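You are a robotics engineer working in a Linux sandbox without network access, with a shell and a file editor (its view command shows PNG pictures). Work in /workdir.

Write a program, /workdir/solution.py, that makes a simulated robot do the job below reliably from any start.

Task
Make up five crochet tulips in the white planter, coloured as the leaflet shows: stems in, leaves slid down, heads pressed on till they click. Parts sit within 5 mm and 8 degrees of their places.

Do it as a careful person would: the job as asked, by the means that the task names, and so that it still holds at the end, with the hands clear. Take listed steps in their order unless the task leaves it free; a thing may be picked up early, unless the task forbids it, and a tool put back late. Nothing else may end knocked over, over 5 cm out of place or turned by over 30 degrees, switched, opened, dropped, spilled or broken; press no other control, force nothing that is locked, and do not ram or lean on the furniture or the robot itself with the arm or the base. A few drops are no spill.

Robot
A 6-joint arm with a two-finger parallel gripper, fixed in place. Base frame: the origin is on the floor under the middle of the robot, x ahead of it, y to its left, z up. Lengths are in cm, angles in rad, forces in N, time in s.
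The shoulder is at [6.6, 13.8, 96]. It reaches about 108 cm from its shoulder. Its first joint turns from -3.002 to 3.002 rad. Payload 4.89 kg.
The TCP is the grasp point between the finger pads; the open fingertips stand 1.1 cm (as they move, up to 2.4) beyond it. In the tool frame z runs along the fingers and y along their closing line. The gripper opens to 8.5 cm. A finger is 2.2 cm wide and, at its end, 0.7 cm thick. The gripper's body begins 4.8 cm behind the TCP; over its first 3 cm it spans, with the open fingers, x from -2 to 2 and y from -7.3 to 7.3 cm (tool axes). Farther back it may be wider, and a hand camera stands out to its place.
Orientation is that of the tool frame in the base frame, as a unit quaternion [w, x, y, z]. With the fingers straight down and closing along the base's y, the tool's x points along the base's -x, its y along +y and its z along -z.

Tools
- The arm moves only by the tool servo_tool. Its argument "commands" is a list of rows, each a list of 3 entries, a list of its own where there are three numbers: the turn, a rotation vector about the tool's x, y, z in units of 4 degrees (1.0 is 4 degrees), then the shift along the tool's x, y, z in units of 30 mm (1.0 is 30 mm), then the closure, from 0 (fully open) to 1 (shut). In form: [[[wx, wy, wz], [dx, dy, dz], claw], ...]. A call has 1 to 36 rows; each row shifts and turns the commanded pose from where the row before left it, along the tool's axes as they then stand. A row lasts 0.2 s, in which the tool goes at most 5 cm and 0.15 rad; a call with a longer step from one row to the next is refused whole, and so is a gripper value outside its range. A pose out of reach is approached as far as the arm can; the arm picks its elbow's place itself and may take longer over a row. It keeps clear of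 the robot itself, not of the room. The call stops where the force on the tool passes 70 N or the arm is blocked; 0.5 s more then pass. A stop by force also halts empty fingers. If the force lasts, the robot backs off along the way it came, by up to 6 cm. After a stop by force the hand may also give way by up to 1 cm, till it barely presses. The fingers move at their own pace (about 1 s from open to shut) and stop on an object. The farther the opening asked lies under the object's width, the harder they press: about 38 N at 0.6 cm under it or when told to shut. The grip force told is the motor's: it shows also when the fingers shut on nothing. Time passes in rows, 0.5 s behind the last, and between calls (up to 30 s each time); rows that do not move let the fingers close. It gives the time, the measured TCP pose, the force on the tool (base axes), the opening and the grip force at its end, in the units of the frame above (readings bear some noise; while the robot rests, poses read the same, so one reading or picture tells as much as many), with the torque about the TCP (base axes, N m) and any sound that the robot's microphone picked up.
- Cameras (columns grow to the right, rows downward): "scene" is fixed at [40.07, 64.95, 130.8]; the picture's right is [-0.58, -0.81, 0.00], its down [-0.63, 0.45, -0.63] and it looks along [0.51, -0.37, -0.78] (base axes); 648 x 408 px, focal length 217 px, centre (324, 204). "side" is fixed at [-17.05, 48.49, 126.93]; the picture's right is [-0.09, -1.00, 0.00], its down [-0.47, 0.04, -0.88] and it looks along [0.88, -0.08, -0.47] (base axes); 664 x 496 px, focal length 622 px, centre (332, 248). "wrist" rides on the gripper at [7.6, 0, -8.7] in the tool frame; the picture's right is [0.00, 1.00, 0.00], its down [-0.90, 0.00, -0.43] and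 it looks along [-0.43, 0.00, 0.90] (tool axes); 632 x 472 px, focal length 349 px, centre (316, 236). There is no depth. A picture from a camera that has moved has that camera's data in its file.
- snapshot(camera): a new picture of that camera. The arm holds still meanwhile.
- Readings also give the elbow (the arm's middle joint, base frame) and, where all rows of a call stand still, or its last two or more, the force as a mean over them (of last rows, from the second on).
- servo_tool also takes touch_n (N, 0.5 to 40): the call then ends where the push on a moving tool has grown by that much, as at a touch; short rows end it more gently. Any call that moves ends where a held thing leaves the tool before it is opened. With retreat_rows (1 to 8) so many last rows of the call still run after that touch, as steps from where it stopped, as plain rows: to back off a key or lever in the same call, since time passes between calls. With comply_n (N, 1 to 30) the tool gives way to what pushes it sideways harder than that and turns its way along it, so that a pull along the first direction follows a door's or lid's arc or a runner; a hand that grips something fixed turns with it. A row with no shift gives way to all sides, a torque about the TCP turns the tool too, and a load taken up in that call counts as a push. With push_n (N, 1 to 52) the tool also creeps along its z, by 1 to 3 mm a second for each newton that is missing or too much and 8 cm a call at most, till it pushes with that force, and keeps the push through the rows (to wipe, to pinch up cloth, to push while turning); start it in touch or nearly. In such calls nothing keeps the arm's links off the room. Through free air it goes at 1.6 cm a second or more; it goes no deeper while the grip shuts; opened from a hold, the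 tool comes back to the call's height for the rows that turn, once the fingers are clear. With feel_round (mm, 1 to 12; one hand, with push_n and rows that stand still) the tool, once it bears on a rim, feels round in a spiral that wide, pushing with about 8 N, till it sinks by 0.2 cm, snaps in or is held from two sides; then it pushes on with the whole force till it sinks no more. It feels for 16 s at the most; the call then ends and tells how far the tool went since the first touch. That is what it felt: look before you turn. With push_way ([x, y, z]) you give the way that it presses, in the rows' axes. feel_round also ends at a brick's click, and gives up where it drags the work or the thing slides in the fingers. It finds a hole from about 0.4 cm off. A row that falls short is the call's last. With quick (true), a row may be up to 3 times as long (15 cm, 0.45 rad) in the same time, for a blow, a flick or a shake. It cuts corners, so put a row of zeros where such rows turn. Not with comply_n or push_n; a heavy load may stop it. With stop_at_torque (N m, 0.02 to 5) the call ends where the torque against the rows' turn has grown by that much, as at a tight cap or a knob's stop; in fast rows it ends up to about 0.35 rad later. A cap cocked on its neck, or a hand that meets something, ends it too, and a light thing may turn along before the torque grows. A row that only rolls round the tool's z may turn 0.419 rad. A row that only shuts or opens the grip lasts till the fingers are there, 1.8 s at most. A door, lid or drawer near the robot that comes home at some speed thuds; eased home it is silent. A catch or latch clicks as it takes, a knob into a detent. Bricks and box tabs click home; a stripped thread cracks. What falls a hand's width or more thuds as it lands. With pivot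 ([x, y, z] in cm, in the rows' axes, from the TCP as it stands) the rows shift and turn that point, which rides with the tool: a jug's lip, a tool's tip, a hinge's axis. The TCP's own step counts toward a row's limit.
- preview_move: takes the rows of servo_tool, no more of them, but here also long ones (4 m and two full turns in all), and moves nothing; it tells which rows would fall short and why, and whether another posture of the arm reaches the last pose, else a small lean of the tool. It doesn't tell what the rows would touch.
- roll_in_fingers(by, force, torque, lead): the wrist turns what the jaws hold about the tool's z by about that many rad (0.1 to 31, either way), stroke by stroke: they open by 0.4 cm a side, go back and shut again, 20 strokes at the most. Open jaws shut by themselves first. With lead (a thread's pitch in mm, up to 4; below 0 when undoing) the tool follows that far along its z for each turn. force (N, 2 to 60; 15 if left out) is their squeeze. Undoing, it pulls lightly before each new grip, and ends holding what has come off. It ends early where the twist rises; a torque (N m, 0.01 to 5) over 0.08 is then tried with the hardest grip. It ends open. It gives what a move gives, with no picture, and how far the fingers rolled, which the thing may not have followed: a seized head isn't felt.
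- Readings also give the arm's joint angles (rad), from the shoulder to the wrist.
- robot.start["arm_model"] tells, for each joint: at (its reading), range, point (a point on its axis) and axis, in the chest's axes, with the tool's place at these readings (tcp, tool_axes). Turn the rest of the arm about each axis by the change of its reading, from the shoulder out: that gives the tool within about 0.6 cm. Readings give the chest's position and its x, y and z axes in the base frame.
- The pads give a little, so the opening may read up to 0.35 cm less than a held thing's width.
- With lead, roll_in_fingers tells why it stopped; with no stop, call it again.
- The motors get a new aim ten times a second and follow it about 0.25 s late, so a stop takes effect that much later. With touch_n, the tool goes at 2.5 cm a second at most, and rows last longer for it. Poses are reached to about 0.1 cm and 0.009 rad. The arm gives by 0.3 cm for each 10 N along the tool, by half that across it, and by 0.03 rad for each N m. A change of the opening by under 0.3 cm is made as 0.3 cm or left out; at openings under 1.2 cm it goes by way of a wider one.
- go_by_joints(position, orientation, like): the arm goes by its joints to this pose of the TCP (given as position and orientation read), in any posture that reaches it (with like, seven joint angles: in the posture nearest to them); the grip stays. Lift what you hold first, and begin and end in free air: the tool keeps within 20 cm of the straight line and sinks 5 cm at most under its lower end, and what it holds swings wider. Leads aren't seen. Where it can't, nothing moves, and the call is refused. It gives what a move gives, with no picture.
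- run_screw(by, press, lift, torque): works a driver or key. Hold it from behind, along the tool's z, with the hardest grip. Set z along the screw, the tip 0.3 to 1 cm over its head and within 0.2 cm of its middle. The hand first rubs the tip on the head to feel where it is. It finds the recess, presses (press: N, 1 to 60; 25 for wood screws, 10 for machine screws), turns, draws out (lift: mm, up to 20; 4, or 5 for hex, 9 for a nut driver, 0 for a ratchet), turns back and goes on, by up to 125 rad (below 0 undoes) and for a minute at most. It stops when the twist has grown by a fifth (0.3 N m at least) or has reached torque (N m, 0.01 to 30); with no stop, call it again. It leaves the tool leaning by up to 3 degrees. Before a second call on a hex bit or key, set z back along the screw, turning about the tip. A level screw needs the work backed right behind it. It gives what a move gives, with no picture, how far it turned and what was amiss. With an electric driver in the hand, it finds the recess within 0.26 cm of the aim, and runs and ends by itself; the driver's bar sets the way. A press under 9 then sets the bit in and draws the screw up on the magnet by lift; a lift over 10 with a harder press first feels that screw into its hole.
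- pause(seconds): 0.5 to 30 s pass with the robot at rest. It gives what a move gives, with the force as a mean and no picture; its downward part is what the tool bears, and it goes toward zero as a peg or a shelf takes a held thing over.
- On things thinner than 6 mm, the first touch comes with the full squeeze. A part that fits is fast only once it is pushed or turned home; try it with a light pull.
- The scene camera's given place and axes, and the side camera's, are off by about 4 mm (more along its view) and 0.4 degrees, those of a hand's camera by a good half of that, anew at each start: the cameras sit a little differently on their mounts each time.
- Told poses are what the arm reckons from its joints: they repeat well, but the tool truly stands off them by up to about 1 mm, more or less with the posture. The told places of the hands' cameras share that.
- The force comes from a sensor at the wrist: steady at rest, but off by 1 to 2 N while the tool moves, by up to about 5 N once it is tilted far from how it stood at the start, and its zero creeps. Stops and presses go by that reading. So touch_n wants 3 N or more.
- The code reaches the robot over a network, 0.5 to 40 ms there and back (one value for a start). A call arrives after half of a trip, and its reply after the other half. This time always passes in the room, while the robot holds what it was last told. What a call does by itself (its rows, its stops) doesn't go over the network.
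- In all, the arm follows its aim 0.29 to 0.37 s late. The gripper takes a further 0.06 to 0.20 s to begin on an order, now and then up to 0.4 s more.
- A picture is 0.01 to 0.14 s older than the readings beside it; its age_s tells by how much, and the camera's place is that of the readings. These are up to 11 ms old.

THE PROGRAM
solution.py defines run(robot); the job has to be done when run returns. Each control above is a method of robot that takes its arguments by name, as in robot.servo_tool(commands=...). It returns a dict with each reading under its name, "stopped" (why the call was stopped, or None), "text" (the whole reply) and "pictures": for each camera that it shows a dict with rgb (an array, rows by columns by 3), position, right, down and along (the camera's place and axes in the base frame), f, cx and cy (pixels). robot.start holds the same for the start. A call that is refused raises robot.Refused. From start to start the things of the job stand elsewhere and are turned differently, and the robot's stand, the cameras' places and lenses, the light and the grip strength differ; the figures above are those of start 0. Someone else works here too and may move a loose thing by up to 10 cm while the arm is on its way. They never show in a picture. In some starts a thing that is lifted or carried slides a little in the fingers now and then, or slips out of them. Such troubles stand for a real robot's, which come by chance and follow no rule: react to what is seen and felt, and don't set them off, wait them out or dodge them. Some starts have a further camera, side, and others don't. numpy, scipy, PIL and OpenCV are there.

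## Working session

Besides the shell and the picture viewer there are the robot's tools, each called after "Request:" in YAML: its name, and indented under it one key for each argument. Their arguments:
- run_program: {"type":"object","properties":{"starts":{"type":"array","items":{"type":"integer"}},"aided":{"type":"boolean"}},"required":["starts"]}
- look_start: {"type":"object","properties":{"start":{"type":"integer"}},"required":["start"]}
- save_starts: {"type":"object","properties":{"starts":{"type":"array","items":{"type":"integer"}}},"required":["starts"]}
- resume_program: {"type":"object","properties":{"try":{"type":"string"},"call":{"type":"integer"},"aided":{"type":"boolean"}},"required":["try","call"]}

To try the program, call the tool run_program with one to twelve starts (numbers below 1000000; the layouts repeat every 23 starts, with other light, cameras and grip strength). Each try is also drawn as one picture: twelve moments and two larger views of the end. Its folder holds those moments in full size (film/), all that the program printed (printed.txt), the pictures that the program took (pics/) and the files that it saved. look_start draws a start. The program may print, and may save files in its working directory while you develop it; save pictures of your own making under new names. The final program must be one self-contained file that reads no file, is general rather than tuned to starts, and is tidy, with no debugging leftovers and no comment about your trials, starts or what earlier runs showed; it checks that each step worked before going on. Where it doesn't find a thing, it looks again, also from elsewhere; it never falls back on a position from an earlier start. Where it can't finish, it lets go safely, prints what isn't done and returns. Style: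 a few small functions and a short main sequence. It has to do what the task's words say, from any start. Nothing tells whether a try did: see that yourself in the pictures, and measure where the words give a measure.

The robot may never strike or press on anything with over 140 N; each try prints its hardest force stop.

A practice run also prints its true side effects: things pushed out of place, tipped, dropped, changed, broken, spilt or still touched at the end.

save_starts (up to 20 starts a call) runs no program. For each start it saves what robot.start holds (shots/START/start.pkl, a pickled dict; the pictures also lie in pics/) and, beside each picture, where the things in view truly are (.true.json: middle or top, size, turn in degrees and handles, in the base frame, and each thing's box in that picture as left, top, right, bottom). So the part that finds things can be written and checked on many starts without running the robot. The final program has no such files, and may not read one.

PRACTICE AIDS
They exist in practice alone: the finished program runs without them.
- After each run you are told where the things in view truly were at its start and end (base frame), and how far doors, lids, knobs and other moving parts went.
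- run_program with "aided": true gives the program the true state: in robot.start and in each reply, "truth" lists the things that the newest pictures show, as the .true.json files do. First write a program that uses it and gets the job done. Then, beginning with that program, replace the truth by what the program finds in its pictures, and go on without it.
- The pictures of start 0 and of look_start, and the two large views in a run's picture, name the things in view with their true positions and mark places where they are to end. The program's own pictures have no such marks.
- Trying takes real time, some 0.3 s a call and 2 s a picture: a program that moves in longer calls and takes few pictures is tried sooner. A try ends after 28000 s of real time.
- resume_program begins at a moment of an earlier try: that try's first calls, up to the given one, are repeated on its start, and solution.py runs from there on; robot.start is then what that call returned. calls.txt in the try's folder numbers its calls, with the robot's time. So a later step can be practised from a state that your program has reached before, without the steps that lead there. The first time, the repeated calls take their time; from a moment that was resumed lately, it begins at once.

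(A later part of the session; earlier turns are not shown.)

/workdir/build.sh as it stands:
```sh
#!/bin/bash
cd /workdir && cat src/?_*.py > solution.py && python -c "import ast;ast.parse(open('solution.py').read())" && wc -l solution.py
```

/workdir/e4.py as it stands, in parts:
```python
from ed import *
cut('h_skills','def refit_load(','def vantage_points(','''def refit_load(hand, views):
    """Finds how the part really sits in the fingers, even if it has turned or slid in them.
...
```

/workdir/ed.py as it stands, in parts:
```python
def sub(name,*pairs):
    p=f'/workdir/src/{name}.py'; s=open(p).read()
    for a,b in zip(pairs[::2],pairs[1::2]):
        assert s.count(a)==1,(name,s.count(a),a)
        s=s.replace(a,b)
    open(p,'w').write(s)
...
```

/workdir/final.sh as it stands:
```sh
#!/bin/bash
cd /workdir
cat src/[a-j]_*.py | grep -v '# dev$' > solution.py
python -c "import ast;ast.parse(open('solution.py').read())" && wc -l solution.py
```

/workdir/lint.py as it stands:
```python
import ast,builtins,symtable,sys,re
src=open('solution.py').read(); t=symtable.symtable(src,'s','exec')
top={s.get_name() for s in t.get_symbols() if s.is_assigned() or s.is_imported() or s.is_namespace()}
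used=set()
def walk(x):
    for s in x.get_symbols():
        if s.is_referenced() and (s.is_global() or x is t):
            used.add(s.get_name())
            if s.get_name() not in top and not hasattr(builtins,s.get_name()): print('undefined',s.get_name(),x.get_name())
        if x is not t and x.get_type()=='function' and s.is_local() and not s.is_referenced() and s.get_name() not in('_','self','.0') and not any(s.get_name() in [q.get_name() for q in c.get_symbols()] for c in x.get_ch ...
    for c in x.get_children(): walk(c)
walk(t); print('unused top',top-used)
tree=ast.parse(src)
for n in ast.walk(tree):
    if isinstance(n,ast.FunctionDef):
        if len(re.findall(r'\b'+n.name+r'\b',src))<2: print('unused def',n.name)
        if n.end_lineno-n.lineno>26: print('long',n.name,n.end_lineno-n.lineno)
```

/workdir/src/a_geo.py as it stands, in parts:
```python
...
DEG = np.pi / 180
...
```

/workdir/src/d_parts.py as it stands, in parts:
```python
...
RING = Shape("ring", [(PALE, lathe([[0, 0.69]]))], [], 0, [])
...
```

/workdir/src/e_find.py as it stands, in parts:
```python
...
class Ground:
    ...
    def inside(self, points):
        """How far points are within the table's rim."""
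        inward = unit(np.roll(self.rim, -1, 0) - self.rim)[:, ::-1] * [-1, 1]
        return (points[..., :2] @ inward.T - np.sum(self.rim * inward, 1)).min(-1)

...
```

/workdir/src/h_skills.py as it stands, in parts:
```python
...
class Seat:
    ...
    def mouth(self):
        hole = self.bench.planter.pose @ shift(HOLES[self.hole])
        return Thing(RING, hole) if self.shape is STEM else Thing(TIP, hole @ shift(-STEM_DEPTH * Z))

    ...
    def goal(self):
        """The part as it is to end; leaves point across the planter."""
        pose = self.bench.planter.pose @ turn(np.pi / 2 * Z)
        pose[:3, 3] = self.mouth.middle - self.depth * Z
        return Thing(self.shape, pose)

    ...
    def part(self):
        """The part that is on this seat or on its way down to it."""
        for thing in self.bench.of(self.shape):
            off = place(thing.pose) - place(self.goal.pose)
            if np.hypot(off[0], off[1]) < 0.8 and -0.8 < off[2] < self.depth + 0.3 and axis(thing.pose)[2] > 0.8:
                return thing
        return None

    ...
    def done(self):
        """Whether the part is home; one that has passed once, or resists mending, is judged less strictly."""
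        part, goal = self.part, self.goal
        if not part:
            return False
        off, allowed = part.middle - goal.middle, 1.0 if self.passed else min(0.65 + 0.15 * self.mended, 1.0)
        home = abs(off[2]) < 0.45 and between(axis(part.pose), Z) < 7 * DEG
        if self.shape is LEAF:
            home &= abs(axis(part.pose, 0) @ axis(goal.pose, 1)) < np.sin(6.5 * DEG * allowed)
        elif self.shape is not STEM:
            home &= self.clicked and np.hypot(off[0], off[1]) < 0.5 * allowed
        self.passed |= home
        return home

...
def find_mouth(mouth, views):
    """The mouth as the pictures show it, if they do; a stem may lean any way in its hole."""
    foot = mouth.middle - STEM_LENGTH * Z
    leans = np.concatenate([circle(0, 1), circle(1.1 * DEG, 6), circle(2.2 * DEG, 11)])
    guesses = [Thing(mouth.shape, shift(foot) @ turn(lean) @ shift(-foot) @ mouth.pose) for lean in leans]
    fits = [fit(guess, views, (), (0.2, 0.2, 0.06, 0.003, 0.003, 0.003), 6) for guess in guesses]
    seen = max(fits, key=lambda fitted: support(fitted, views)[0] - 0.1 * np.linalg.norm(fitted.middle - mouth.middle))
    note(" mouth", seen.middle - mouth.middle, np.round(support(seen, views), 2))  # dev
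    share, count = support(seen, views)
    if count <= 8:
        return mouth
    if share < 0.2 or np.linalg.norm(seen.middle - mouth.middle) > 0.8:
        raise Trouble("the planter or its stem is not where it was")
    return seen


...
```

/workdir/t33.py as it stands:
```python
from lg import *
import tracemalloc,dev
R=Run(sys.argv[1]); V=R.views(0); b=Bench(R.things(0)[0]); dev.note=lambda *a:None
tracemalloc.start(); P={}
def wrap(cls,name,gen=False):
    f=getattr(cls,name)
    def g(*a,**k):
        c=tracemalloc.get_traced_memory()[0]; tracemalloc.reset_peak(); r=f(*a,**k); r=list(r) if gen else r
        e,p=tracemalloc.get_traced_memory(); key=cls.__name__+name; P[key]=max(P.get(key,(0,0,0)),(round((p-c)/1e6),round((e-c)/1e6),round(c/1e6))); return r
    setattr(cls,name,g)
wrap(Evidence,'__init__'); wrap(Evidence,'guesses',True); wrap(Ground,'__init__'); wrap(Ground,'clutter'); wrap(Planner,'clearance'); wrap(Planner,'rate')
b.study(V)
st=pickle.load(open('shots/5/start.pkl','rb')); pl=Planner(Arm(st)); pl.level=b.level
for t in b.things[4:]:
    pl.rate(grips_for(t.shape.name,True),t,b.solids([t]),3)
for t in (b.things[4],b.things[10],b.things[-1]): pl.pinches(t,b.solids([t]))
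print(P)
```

```bash
cd /workdir && head -30 src/a_geo.py && cat ed.py && python - <<'E'
from ed import *
sub('h_skills','    if share < 0.2 or np.linalg','    if share < (0.5 if mouth.shape is RING else 0.2) or np.linalg')
sub('h_skills','''        """Whether the part is home; one that has passed once, or resists mending, is judged less strictly."""''','''        """Whether the part is home; one that has passed once, or resists mending, is judged less strictly."""''')
sub('h_skills','off, allowed = part.middle - goal.middle, 1.0 if self.passed else min(0.65 + 0.15 * self.mended, 1.0)','off, allowed = part.middle - goal.middle, min((0.88 if self.passed else 0.65) + 0.12 * self.mended, 1.0)')
sub('h_skills','np.sin(6.5 * DEG * allowed)','np.sin(7 * DEG * allowed)')
sub('e_find','''        return (points[..., :2] @ inward.T - np.sum(self.rim * inward, 1)).min(-1)''','''        return functools.reduce(np.minimum, ((points[..., :2] - at) @ way for at, way in zip(self.rim, inward)))''')
E
export OMP_NUM_THREADS=1 OPENBLAS_NUM_THREADS=1; ./build.sh; time python t33.py 039_start456
```

```text
"""Makes up five crochet tulips in the white planter: stems in, leaves down, heads clicked on.

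The hand camera finds the parts by fitting their outlines; a small planner picks a grip that
suits both the place where a part lies and the place where it goes. Lengths are in cm.
"""
import contextlib
import copy
import functools
import itertools
import typing

import cv2
import numpy as np
from scipy import ndimage
from scipy.optimize import least_squares
from scipy.spatial.transform import Rotation

X, Y, Z = np.eye(3)
DEG = np.pi / 180


class Trouble(Exception):
    """A step did not go as planned; the state has to be looked at again."""


# ---------------------------------------------------------------- frames (4 x 4 matrices)

def unit(v):
    v = np.asarray(v, float)
    return v / np.maximum(np.linalg.norm(v, axis=-1, keepdims=True), 1e-9)
def sub(name,*pairs):
    p=f'/workdir/src/{name}.py'; s=open(p).read()
    for a,b in zip(pairs[::2],pairs[1::2]):
        assert s.count(a)==1,(name,s.count(a),a)
        s=s.replace(a,b)
    open(p,'w').write(s)
def cut(name,start,end,new):
    p=f'/workdir/src/{name}.py'; s=open(p).read()
    assert s.count(start)==1,(name,s.count(start),start)
    i=s.index(start); j=s.index(end,i+1) if end else len(s)
    open(p,'w').write(s[:i]+new+s[j:])
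1947 solution.py
{'Ground__init__': (9, 4, 0), 'Evidence__init__': (128, 72, 4), 'Evidenceguesses': (75, 0, 76), 'Groundclutter': (4, 0, 4), 'Plannerclearance': (14, 0, 7), 'Plannerrate': (12, 0, 7)}
real	1m2.606s
user	1m1.467s
sys	0m0.628s
```

```bash
cd /workdir && cat rnd.py | head -80; cat src/f_plan.py
```

```text
from sim import *
import os
LAY=[s for s in range(23) if os.path.exists(f'v/bench{s}.pkl')]
B={s:getbench(s) for s in LAY}; ST={s:pickle.load(open(f'shots/{s}/start.pkl','rb')) for s in LAY}
def tableframe(b):
    T=b.walls[1][0]; R=sorted(b.of(RACK),key=lambda t:(inverse(b.planter.pose)@t.pose)[0,3])
    F=T.copy(); F[:3,3]=(place(R[0].pose)+place(R[1].pose))/2; return F
TF={s:tableframe(B[s]) for s in LAY}
def racks(b): return sorted(b.of(RACK),key=lambda t:(inverse(b.planter.pose)@t.pose)[0,3])
def case(n):
    rng=np.random.default_rng(n); s=LAY[rng.integers(len(LAY))]; s2=LAY[rng.integers(len(LAY))]; b=getbench(s)
    M=shift(np.append(rng.normal(size=2)*1.5,0))@TF[s2]@turn(rng.normal()*2*DEG*Z)@inverse(TF[s]); M[2,3]=0
    for t in b.things: t.pose=M@t.pose
    b.walls=[(M@T,h,r) for T,h,r in b.walls]; b.clutter=[(M@T,h,r) for T,h,r in b.clutter]; g=b.ground
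    g.cells=carry(M,g.cells.reshape(-1,3)).reshape(g.cells.shape); g.origin=M@g.origin; g.rim=carry(M,np.c_[g.rim,0*g.rim[:,0]])[:,:2]
    F=M@TF[s]; loose=[t for t in b.things if t.shape.name in('leaf','head')]; b.things=[t for t in b.things if t not in loose]
    for t in loose:
        for _ in range(500):
            d=LAY[rng.integers(len(LAY))]; c=[x for x in B[d].things if x.shape.name==t.shape.name]; x=c[rng.integers(len(c))]
            low=min(carry(x.pose,cl)[:,2].min() for _,cl in x.shape.pieces)-B[d].level
            near=np.argmin([distance(place(x.pose),r.solids[0]) for r in racks(B[d])]); rk=racks(B[d])[near]
            if low>0.5 or room_about(x,rk.solids)<-0.05:
                if room_about(x,rk.solids)>0.3: continue
                r2=racks(b)[near].pose; r1=rk.pose
                if axis(inverse(F)@r2,0)[0]*axis(inverse(TF[d])@r1,0)[0]<0: r2=r2@HALF_TURN
                P=r2@inverse(r1)@x.pose; skip=[racks(b)[near]]
            else:
                P=F@inverse(TF[d])@x.pose; P[2,3]=x.pose[2,3]-B[d].level+b.level; c=Thing(t.shape,P).middle
                P=shift(c+np.append(rng.normal(size=2)*1.5,0))@turn(rng.normal()*25*DEG*Z)@shift(-c)@P; skip=[]
            th=Thing(t.shape,P)
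            if room_about(th,b.solids(skip))>MINROOM and b.ground.inside(th.middle)>2.5: break
        b.things.append(th)
    r=FR(ST[s2]); h=r.h=Hand(r); h.reading=dict(h.reading,text=''); h.planner.level=b.level; h.look=lambda:True
    return h,b,Job(h,b),(s,s2)
MINROOM=0.15
def one(n):
    import sim; OUT=sim.OUT=[]; t=time.time(); h,b,j,d=case(n); ok=True
    try:
        h.swing_forward(); p=b.planter.middle; h.look_at(p,p+38*Z-22*unit(p*[1,1,0]),[]); V=survey(h,Bench(b.planter)); OUT.append(f'v{len(V)}')
        for _ in range(45):
            if all(x.done for x in j.seats): break
            j.step()
        else: ok=False; OUT.append('LOOP')
    except Trouble as e:
        ok=False; OUT.append('!!! '+str(e))
        pickle.dump(([(t.shape.name,t.shape.colour,t.pose) for t in b.things],h.pose,h.gap,h.load and h.load.pose,getattr(h,'goal',None)),open(f'v/rfail{n}.pkl','wb'))
        for p in j.loose(j.open_seats()[0].shape) if 'no grip' in str(e) else ():
            G=grips_for(p.shape.name); L=inverse(b.planter.pose)@p.pose
            OUT.append(f"\n    at {place(L)} up {axis(L)} x {axis(L,0)} reach {np.linalg.norm((p.middle-h.planner.arm.shoulder)[:2]):.0f} free {np.isfinite(h.planner.rate(G,p,[],2.5)[0]).sum()} walls {np.isfinite(h.planner.rate(G,p,b.walls,2.5)[0]).sum()} all {np.isfinite(h.planner.rate(G,p,b.solids([p]),2.5)[0]).sum()} onward {len(j.onward_grips(j.open_seats()[0]).rows)}")
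    sh=np.round(carry(inverse(b.planter.pose),h.planner.arm.shoulder[None])[0][:2])
    short=[x for x in OUT if x.startswith(('SHIFT','v'))] if ok else OUT
    return n,ok,f"{n} {d} sh{sh} [{time.time()-t:.0f}s] "+' '.join(short)
if __name__=='__main__':
    from multiprocessing import Pool
    with Pool(int(sys.argv[2])) as p:
        for n,ok,txt in p.imap_unordered(one,eval(sys.argv[1])): print('ok ' if ok else 'BAD',txt,flush=True)


# ---------------------------------------------------------------- grips and ways

STANDOFF = 9.0


class Grip(typing.NamedTuple):
    """A way to hold a part."""
    pose: np.ndarray  # of the tool on the part
    gap: float  # the opening to come with
    width: float  # the opening once it is held
    cost: float
    settled: np.ndarray = None  # the tool's pose on the part once the fingers have shut, if they turn it
    wider: float = 0.35  # how much wider the hold may turn out
    sink: float = 0.0  # how far the fingertips feel on down for the table


class Grips:
    """Many grips, to be rated at once."""

    def __init__(self, rows):
        self.rows = list(rows)
        self.pose = np.array([row.pose for row in self.rows])
        self.gap = np.array([row.gap for row in self.rows])
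        self.cost = np.array([row.cost for row in self.rows])

    def __getitem__(self, chosen):
        return Grips(self.rows[k] for k in chosen)

    @property
    def settled(self):
        return Grips(row if row.settled is None else row._replace(pose=row.settled) for row in self.rows)


@functools.cache
def hand_balls(gap):
    return balls_of(hand_solids(gap))


def from_above(height, lean, short):
    """A grip across a round part; the hand leans off its axis and stops short of it."""
    return shift(height * Z) @ turn((np.pi + lean * DEG) * Y) @ shift(-short * Z)


def on_blade(along, lean, side, short, bend=0):
    """A grip on the faces of a leaf's blade; bend tilts the hand out of the blade's plane."""
    way = [0, np.sin(lean * DEG), -np.cos(lean * DEG)]
    return BLADE @ frame(along * Z, way, side * X) @ turn(side * bend * DEG * X) @ shift(-short * Z)


def by_the_tips(height, lean):
    """A grip so shallow that it takes a stem which lies on the table."""
    short = 2.12 + (0.11 + 0.8 * abs(np.cos(lean * DEG))) / abs(np.sin(lean * DEG))
    return Grip(from_above(height, lean, short), 1.8, 0.79, 1.0 + 0.1 * max(8 - height, 0), sink=0.35)


def stem_grips():
    for sign, height in itertools.product((-1, 1), (11.3, 12.4)):
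        for lean in range(15 * (sign < 0), 91, 15):
            yield Grip(from_above(height, sign * lean, 0.7), 1.8, 0.79, 0.004 * lean + 0.1 * (height - 11.3))
    for sign, height, lean in itertools.product((-1, 1), (8.5, 10.0, 11.3, 12.4), (60, 72, 80, 90)):
        yield by_the_tips(height, sign * lean)


def leaf_grips():
    for sign, side in itertools.product((-1, 1), (-1, 1)):
        for lean, along in itertools.product((0, 20, 30, 40, 55, 70, 85)[sign < 0:], (4.5, 5.5)):
            yield Grip(on_blade(along, sign * lean, side, 0.9), 1.5, 0.15, 0.004 * lean)
        for lean, short in ((45, 2.0), (55, 1.9), (70, 1.7), (90, 1.5), (110, 1.7)):
            yield Grip(on_blade(4.3, sign * lean, side, short), 1.5, 0.15, 0.4 + 0.004 * lean)
        for lean in (0, 20, 40)[sign < 0:]:
            settled = on_blade(5.3, sign * lean, side, 1.1)
            yield Grip(on_blade(5.3, sign * lean, side, 1.1, 18), 2.2, 0.15, 1.0, settled, 0.6)


def head_grips():
    for lean, short in itertools.product(range(-120, 121, 15), (1.0, 1.5)):
        cost = 0.004 * abs(abs(lean) - 65) + 0.4 * (lean >= 0) + 0.1 * (short - 1.0)
        yield Grip(from_above(2.55, lean, short), 4.4, 3.56, cost)


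def rough_grips(name):
    """Grips that serve only to move a part: low on a stem, on a sleeve, over a calyx, or aslant."""
    if name == "stem":
        for sign, height, lean in itertools.product((-1, 1), range(1, 14), (55, 70, 90, 110, 125)):
            yield by_the_tips(height, sign * lean)
    if name == "leaf":
        for height, lean, short in itertools.product((1.2, 1.7), (70, 85, 100, 115), (1.85, 2.1)):
            for flip in (np.eye(4), HALF_TURN):
                yield Grip(from_above(height, lean, short) @ flip, 2.4, 1.74, short - 1.0, sink=0.2)
        for sign, side, lean, bend in itertools.product((-1, 1), (-1, 1), (30, 50, 70, 90, 110), (-26, 26)):
            settled = on_blade(4.8, sign * lean, side, 1.4)
            yield Grip(on_blade(4.8, sign * lean, side, 1.4, bend), 2.6, 0.15, 1.2, settled, 0.6)
    if name == "head":
        for lean, short in itertools.product(range(132, 229, 12), (1.0, 1.5)):
            yield Grip(from_above(2.3, lean, short), 4.4, 3.56, 0.6)
        for slant, lean, aside in itertools.product(range(0, 360, 30), (0, -22, 22), (0, -0.6, 0.6)):
            T = shift(2.45 * Z) @ turn(slant * DEG * X) @ from_above(0, 90 + lean, 1.5) @ shift(aside * X)
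            span = carry(inverse(T), np.concatenate([cloud for _, cloud in HEADS[RED].pieces]))[:, 1]
            width = round(np.ptp(span), 1)
            yield Grip(T @ shift((span.max() + span.min()) / 2 * Y), width + 0.7, width, 0.9 + 0.5 * abs(aside))


@functools.cache
def grips_for(name, rough=False):
    """The grips with which the open hand itself keeps clear of the part."""
    shape, rows = {"stem": (STEM, stem_grips), "leaf": (LEAF, leaf_grips), "head": (HEADS[RED], head_grips)}[name]

    def clear(grip):
        centres, radii = hand_balls(grip.gap)
        points = carry(grip.pose @ shift(-np.outer(np.linspace(0, STANDOFF, 10), Z)), centres)
        return min((distance(points, body) - radii).min() for body in shape.solids) > 0.1

    return Grips(filter(clear, itertools.chain(rows(), rough_grips(name) if rough else ())))


BLADE_POINTS = [side @ shift(along * Z) for side in (BLADE, HALF_TURN @ BLADE) for along in (3.3, 4.7, 5.7)]
PINCH_POINTS = {"stem": shift(np.outer(np.arange(1, 13.5, 2), Z)), "head": [shift(2.4 * Z)],
                "leaf": [shift(1.3 * Z), *BLADE_POINTS]}
THINNEST = {"stem": 0.6, "leaf": 0.15, "head": 2.8}


def slants():
    """Turns of a hand that points down, from upright to steeply slanted, with its camera on either side."""
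    yaw, tilt, roll, flip = grid(range(0, 360, 15), (0, 15, 30, 42, 53, 64), (0, -18, 18), (0, 180)).reshape(-1, 4).T
    return turn(np.outer(yaw * DEG, Z)) @ turn(np.outer(roll * DEG, X)) @ turn(
        np.outer(np.pi - tilt * DEG, Y)) @ turn(np.outer(flip * DEG, Z))


def pinch_grip(part, spot, T, gap):
    """The grip of a pinch at a spot on a part; the fingers turn a blade flat and a round piece square to them."""
    y, name = axis(T, 1), part.shape.name
    on_a_blade = name == "leaf" and between(axis(spot), axis(part.pose)) > 0.1
    across = y - axis(spot) * (y @ axis(spot)) * (name != "head")
    closing = axis(spot, 0) * np.sign(y @ axis(spot, 0)) if on_a_blade else across
    angle = between(y, closing)
    settled = shift(place(spot)) @ turn(angle * unit(np.cross(y, closing))) @ shift(-place(spot)) @ T
    cost, local = 0.5 + 3 * angle ** 2 + 0.1 * gap + abs(y[2]), inverse(part.pose)
    return Grip(local @ T, gap, THINNEST[name], cost, local @ settled, gap - THINNEST[name] - 0.2, 0.3)


def holds(name):
    """A net over all the poses in which a part can sit between the pads, in the tool's frame."""
    leans, heights = range(0, 360, 12), {"stem": np.arange(1, 15), "leaf": [1.4], "head": [2.5]}[name]
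    grips = [from_above(height, lean, 1.4) for height in heights for lean in leans]
    if name == "leaf":
        grips += [on_blade(along, lean, side, 1.4) for along in (3, 4.5, 6, 7) for lean in leans for side in (-1, 1)]
    return inverse(np.array(grips))


def spins_of(shape):
    """The turns about its own axis that leave a part looking the same."""
    return turn(np.outer(np.arange(0, 360, 180 if shape is LEAF else 12) * DEG, Z))


class Planner:
    """Rates grips and finds ways among the things on the bench."""

    def __init__(self, arm):
        self.arm, self.level, self.balked = arm, -np.inf, []

    def clearance(self, poses, balls, solids, enough=2.0):
        """The least distance of the arm, the hand and its load from the solids; -1 if out of reach."""
        if len(poses) > 400:
            return np.concatenate([self.clearance(half, balls, solids, enough) for half in np.array_split(poses, 2)])
        q = self.arm.joints(poses)
        reached, result = self.arm.slack(q) > 0, np.full(len(poses), -1.0)
        if not reached.any():
            return result
        links, thickness = self.arm.balls(q[reached])
        centres = np.concatenate([carry(poses[reached], balls[0]), links], 1)
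        radii = np.tile(np.append(balls[1], thickness), len(centres))
        points = centres.reshape(-1, 3)
        least, columns = np.minimum(points[:, 2] - self.level - radii, enough), points.T.copy()
        for body in solids:
            T, half, radius = body
            span = np.abs(T[:3, :3]) @ half + radius + enough
            near = np.flatnonzero(np.abs(columns[0] - T[0, 3]) < span[0] + radii)
            for k in (1, 2):
                near = near[np.abs(columns[k, near] - T[k, 3]) < span[k] + radii[near]]
            if len(near):
                least[near] = np.minimum(least[near], distance(points[near], body) - radii[near])
        result[reached] = least.reshape(len(centres), -1).min(1)
        return result

    def costs(self, poses, gaps, solids, rise):
        """What each pose of the tool costs; more where a grip has failed before.

        The hand has to be free to come along its fingers, and to go up by rise.
        """
        room, slack = np.full(len(poses), 1.2), np.full(len(poses), 0.4)
        steps = [(0, 0), (0, rise), (STANDOFF, 0), (2, 0), (4, 0), (6.5, 0)]
        steps += [(0, up) for up in np.arange(1.5, rise - 0.5, 2)]
        for (back, up), gap in itertools.product(steps, np.unique(gaps)):
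            alive = np.flatnonzero((room > 0.08) & (gaps == gap))
            moved = shift(up * Z) @ poses[alive] @ shift(-back * Z)
            room[alive] = np.minimum(room[alive], self.clearance(moved, hand_balls(gap), solids, 1.2))
            slack[alive] = np.minimum(slack[alive], self.arm.slack(self.arm.joints(moved)))
        with np.errstate(divide="ignore"):
            cost = 0.2 / room + 0.04 / slack + 0.3 * (1 + axis(poses)[:, 2]) + 0.3 * axis(poses, 1)[:, 2] ** 2
        cost += sum(1.5 * np.exp(-(unlike(poses, T) / 4) ** 2) for T in self.balked)
        return np.where((room > 0.08) & (slack > 0.02), cost, np.inf)

    def rate(self, grips, thing, solids, rise):
        """For each grip on a thing, the cost of its best spin and that pose of the tool."""
        poses = thing.pose @ spins_of(thing.shape) @ grips.pose[:, None]
        gaps = np.repeat(grips.gap, poses.shape[1])
        costs = self.costs(poses.reshape(-1, 4, 4), gaps, solids, rise).reshape(poses.shape[:2])
        return costs.min(1), poses[np.arange(len(poses)), costs.argmin(1)]

    def pinches(self, part, solids):
        """Makeshift grips by the fingertips, at any angle, for a part that lies awkwardly."""
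        rows, pads = [], shift([[0, 0, -1.3], [0, 0, -1.9], [0.8, 0, -2.12], [-0.8, 0, -2.12]])
        gaps = (4.4, 5.4) if part.shape.name == "head" else (1.8, 2.8, 4.0)
        for spot in part.pose @ PINCH_POINTS[part.shape.name]:
            poses = (shift(place(spot) + 0.11 * Z) @ slants()[:, None] @ pads).reshape(-1, 4, 4)
            for gap in gaps:
                poses = poses[self.clearance(poses, hand_balls(gap), solids, 0.2) > 0.08]
                wide = np.isfinite(self.costs(poses, np.full(len(poses), gap), part.solids, 0))
                rows += [pinch_grip(part, spot, T, gap) for T in poses[wide]]
                poses = poses[~wide]
        return Grips(sorted(rows, key=lambda row: row.cost)[::1 + len(rows) // 200])

    def sweep(self, A, B, fractions):
        """Poses from A to B: the grasp point goes straight while the joints turn evenly."""
        s = np.asarray(fractions)[:, None]
        start, end = self.arm.joints(A), self.arm.joints(B)
        poses = self.arm.pose(start + s * (end - start))
        poses[:, :3, 3] = place(A) + s * (place(B) - place(A))
        return poses

    def extent(self, A, B):
        """About how far the parts of the hand move on such a sweep."""
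        poses = self.sweep(A, B, np.linspace(0, 1, 7))
        return apart(A, B) + 15 * np.linalg.norm(rotvec(inverse(poses[:-1]) @ poses[1:]), axis=1).sum()

    def way(self, A, B, balls, solids, margin):
        """The corners of a clear way from A to B, or None. Near its ends it may be as tight as they are."""
        ends = np.array([A, B])
        tight = self.clearance(ends, balls, solids, margin)

        def clear(start, end):
            poses = self.sweep(start, end, np.linspace(0, 1, int(self.extent(start, end) / 1.2) + 3))[1:]
            needed = np.minimum(margin, (tight - 0.25 + 0.08 * unlike(poses[:, None], ends)).min(1))
            room = self.clearance(poses, balls, solids, margin)
            return np.all((room >= needed) & (room > -1))

        def exits(T):
            """Ways out from T: straight ones, and one that goes on to a high pose with the fingers down."""
            home, q = unit((self.arm.shoulder - place(T)) * [1, 1, 0]), self.arm.joints(T)
            poses = [shift(up * Z + pull * home) @ T for up in (4, 8, 13, 19, 26) for pull in (0, 5, 11)]
            poses += [shift(up * Z) @ T @ shift(-back * Z) for up in (2, 7) for back in (7, 14) if margin < 1]
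            poses = [pose for pose in poses if self.arm.slack(self.arm.joints(pose)) > 0.03]
            ways = [[T]] + [[T, pose] for pose in poses if clear(T, pose)]
            if margin < 1:
                ways += [[*ways[1], pose] for pose in poses[6:] if len(ways) > 1 and clear(ways[1][-1], pose)]
            hub = self.arm.pose(np.array([max(q[0], -1.55), 0.45, 1.2, 1.65, np.pi / 2, np.clip(q[5], -2.5, 2.5)]))
            return ways, next(([*way, hub] for way in ways[::-1] if clear(way[-1], hub)), None)

        if tight[1] == -1 or np.isnan(self.arm.joints(A)).any():
            return None
        if clear(A, B):
            return [B]
        (outs, far_out), (ins, far_in) = exits(A), exits(B)
        pairs = sorted(itertools.product(outs, ins), key=lambda pair: apart(A, pair[0][-1]) + apart(pair[1][-1], B))
        for out, back in pairs[1:120] + [(far_out, far_in)] * bool(far_out and far_in):
            if clear(out[-1], back[-1]):
                return out[1:] + back[::-1]
        return None
```

```bash
cd /workdir && export OMP_NUM_THREADS=1 OPENBLAS_NUM_THREADS=1; cat sim.py | head -90; time python rnd.py "range(225,226)" 1 2>&1 | tail -20 | cut -c1-600
```

```text
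from dev import *
import dev
SH={'block':BLOCK,'rack':RACK,'planter':PLANTER,'stem':STEM,'leaf':LEAF}
def getbench(s):
    T,fixed,g=pickle.load(open(f'v/bench{s}.pkl','rb'))
    th=[Thing(SH.get(n) or HEADS[c],P) for n,c,P in T]; b=Bench(th[0]); b.things=th; b.fixed=fixed; b.walls=fixed[:2]; b.clutter=fixed[2:]; b.ground=Ground.__new__(Ground); b.ground.__dict__=g
    return b
class FR:
    Refused=KeyError
    def __init__(s,st): s.start=st
    def servo_tool(s,commands,**k):
        T=s.h.pose
        for w,d,c in commands:
            assert np.linalg.norm(w)*4*DEG<0.15 and np.linalg.norm(d)*3<5,(w,d)
            T=T@shift(np.array(d)*3)@turn(np.array(w)*4*DEG)
        r=dict(s.h.reading); r.update(position=place(T),orientation=np.roll(Rotation.from_matrix(T[:3,:3]).as_quat(),1),stopped=None,finger_gap=max(s.h.gap,s.h.grip.width if s.h.load else 0),clock=r['clock']+.2*len(commands)+.5)
        return r
def fgrasp(hand,bench,part,grip,T):
    hand.gap=grip.gap; hand.travel(T@shift(-STANDOFF*Z),bench.solids()); hand.slide(T); hand.gap=0
    bench.things.remove(part); hand.load=Thing(part.shape,inverse(grip.pose if grip.settled is None else grip.settled)); hand.grip=grip
def frelease(hand,bench,T,th):
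    hand.slide(T); hand.load=None; hand.gap=hand.grip.gap; hand.slide(T@shift(-STANDOFF*Z)); bench.things.append(th)
def finsert(hand,bench,seat,T):
    P=T@hand.load.pose; S=shift(seat.mouth.middle-place(P))@P
    for V in vantage_points(hand,bench,seat.mouth,S): hand.travel(V,bench.solids())
    hand.travel(shift(1.2*Z)@S@inverse(hand.load.pose),bench.solids()); OUT[-1]+=f"^{place(P)[2]-place(seat.goal.pose)[2]:.0f}"*bool(place(P)[2]-place(seat.goal.pose)[2]>1)
    frelease(hand,bench,T,seat.goal); seat.clicked=True
def fdown(hand,bench,T):
    hand.travel(shift(2*Z)@T,bench.solids()); frelease(hand,bench,T,Thing(hand.load.shape,T@hand.load.pose))
def fnote(*a):
    if a[0]=='PLACE':
        G=grips_for(a[1]).pose[a[4]]; B=inverse(BLADE)@G
        ang=np.degrees(np.arctan2(B[1,2],-B[2,2])) if a[1]=='leaf' else np.degrees(np.arctan2(G[2,0],-G[2,2]))
        OUT.append(f"{a[1][0]}{a[2]}"+(f"({ang:.0f}|{a[5][0]:.1f},{a[5][1]:.1f})" if a[5][0]+a[5][1]>1.5 else ""))
    elif a[0]=='SHIFT': OUT.append(f"SHIFT-{a[1]}({a[5]}{a[7][0] if a[7]!='plain' else ''}{a[7][1] if a[7]!='plain' else ''}{a[8] or ''})")
dev.grasp,dev.insert,dev.set_down,dev.note=fgrasp,finsert,fdown,fnote
_tr=Hand.travel
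def tr(self,T,solids): self.goal=T; _tr(self,T,solids)
Hand.travel=tr
if __name__=='__main__':
  for s in map(int,sys.argv[1:]):
    OUT=[]; t=time.time(); st=pickle.load(open(f'shots/{s}/start.pkl','rb')); r=FR(st); h=r.h=Hand(r); b=getbench(s); h.planner.level=b.level; j=Job(h,b)
    try:
        for n in range(40):
            if all(x.done for x in j.seats): break
            j.step()
    except Trouble as e:
        OUT.append('!!! '+str(e)); import traceback; OUT.append(str([f.name for f in traceback.extract_tb(e.__traceback__)][1:]))
        pickle.dump(([(t.shape.name,t.shape.colour,t.pose) for t in b.things],h.pose,h.gap,h.load and h.load.pose,getattr(h,'goal',None)),open(f'v/fail{s}.pkl','wb'))
        for p in j.loose(j.open_seats()[0].shape) if 'no grip' in str(e) else ():
            G=grips_for(p.shape.name); L=inverse(b.planter.pose)@p.pose
            OUT.append(f"\n    at {place(L)} up {axis(L)} x {axis(L,0)} reach {np.linalg.norm((p.middle-h.planner.arm.shoulder)[:2]):.0f} free {np.isfinite(h.planner.rate(G,p,[],2.5)[0]).sum()} fixed {np.isfinite(h.planner.rate(G,p,b.fixed,2.5)[0]).sum()} all {np.isfinite(h.planner.rate(G,p,b.solids([p]),2.5)[0]).sum()} of {len(G.rows)}")
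        if 'way' in str(e): OUT.append(f"\n    from {place(inverse(b.planter.pose)@h.pose)} {h.planner.arm.joints(h.pose)} to {place(inverse(b.planter.pose)@h.goal)} {h.planner.arm.joints(h.goal)} tight {h.planner.clearance(np.array([h.pose,h.goal]),h.balls,b.solids())}")
    print(s,f'[{time.time()-t:.0f}s]',' '.join(OUT),flush=True)
ok  225 (19, 13) sh[-64. -54.] [23s] v11 SHIFT-head(2.16ro) SHIFT-head(1.69)
real	0m23.688s
user	0m23.086s
sys	0m0.349s
```

```bash
cd /workdir && ./final.sh && awk 'length>120' solution.py; python lint.py; grep -n "note(\|keep(\|dump(\|# dev\|open(" solution.py; cp -r src src_bak5; free -m
```

```text
1909 solution.py
unused local s balls
unused local holes errors
unused local soil balance_colours
unused local blade leaf_shape
unused local inner leaf_shape
unused local thing support
unused local screens support
unused local clouds cover
unused local ys __init__
unused local zs __init__
unused local patches clutter
unused local shape of
unused local shape screens
unused local without solids
unused local load missing
unused local leans holds
unused local home exits
unused local planner rate
unused local grips rate
unused local solids rate
unused local views likely_holds
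unused local foot find_mouth
unused local shapes loose
unused local seated loose
unused local steps solids_later
unused local brush picks
unused local soil clear_row
unused local inward back_off
unused top {'head_shape', '_', 'run'}
unused def __getitem__
long way 32
               total        used        free      shared  buff/cache   available
Mem:            3984         367        3271          13         589        3617
Swap:              0           0           0
```

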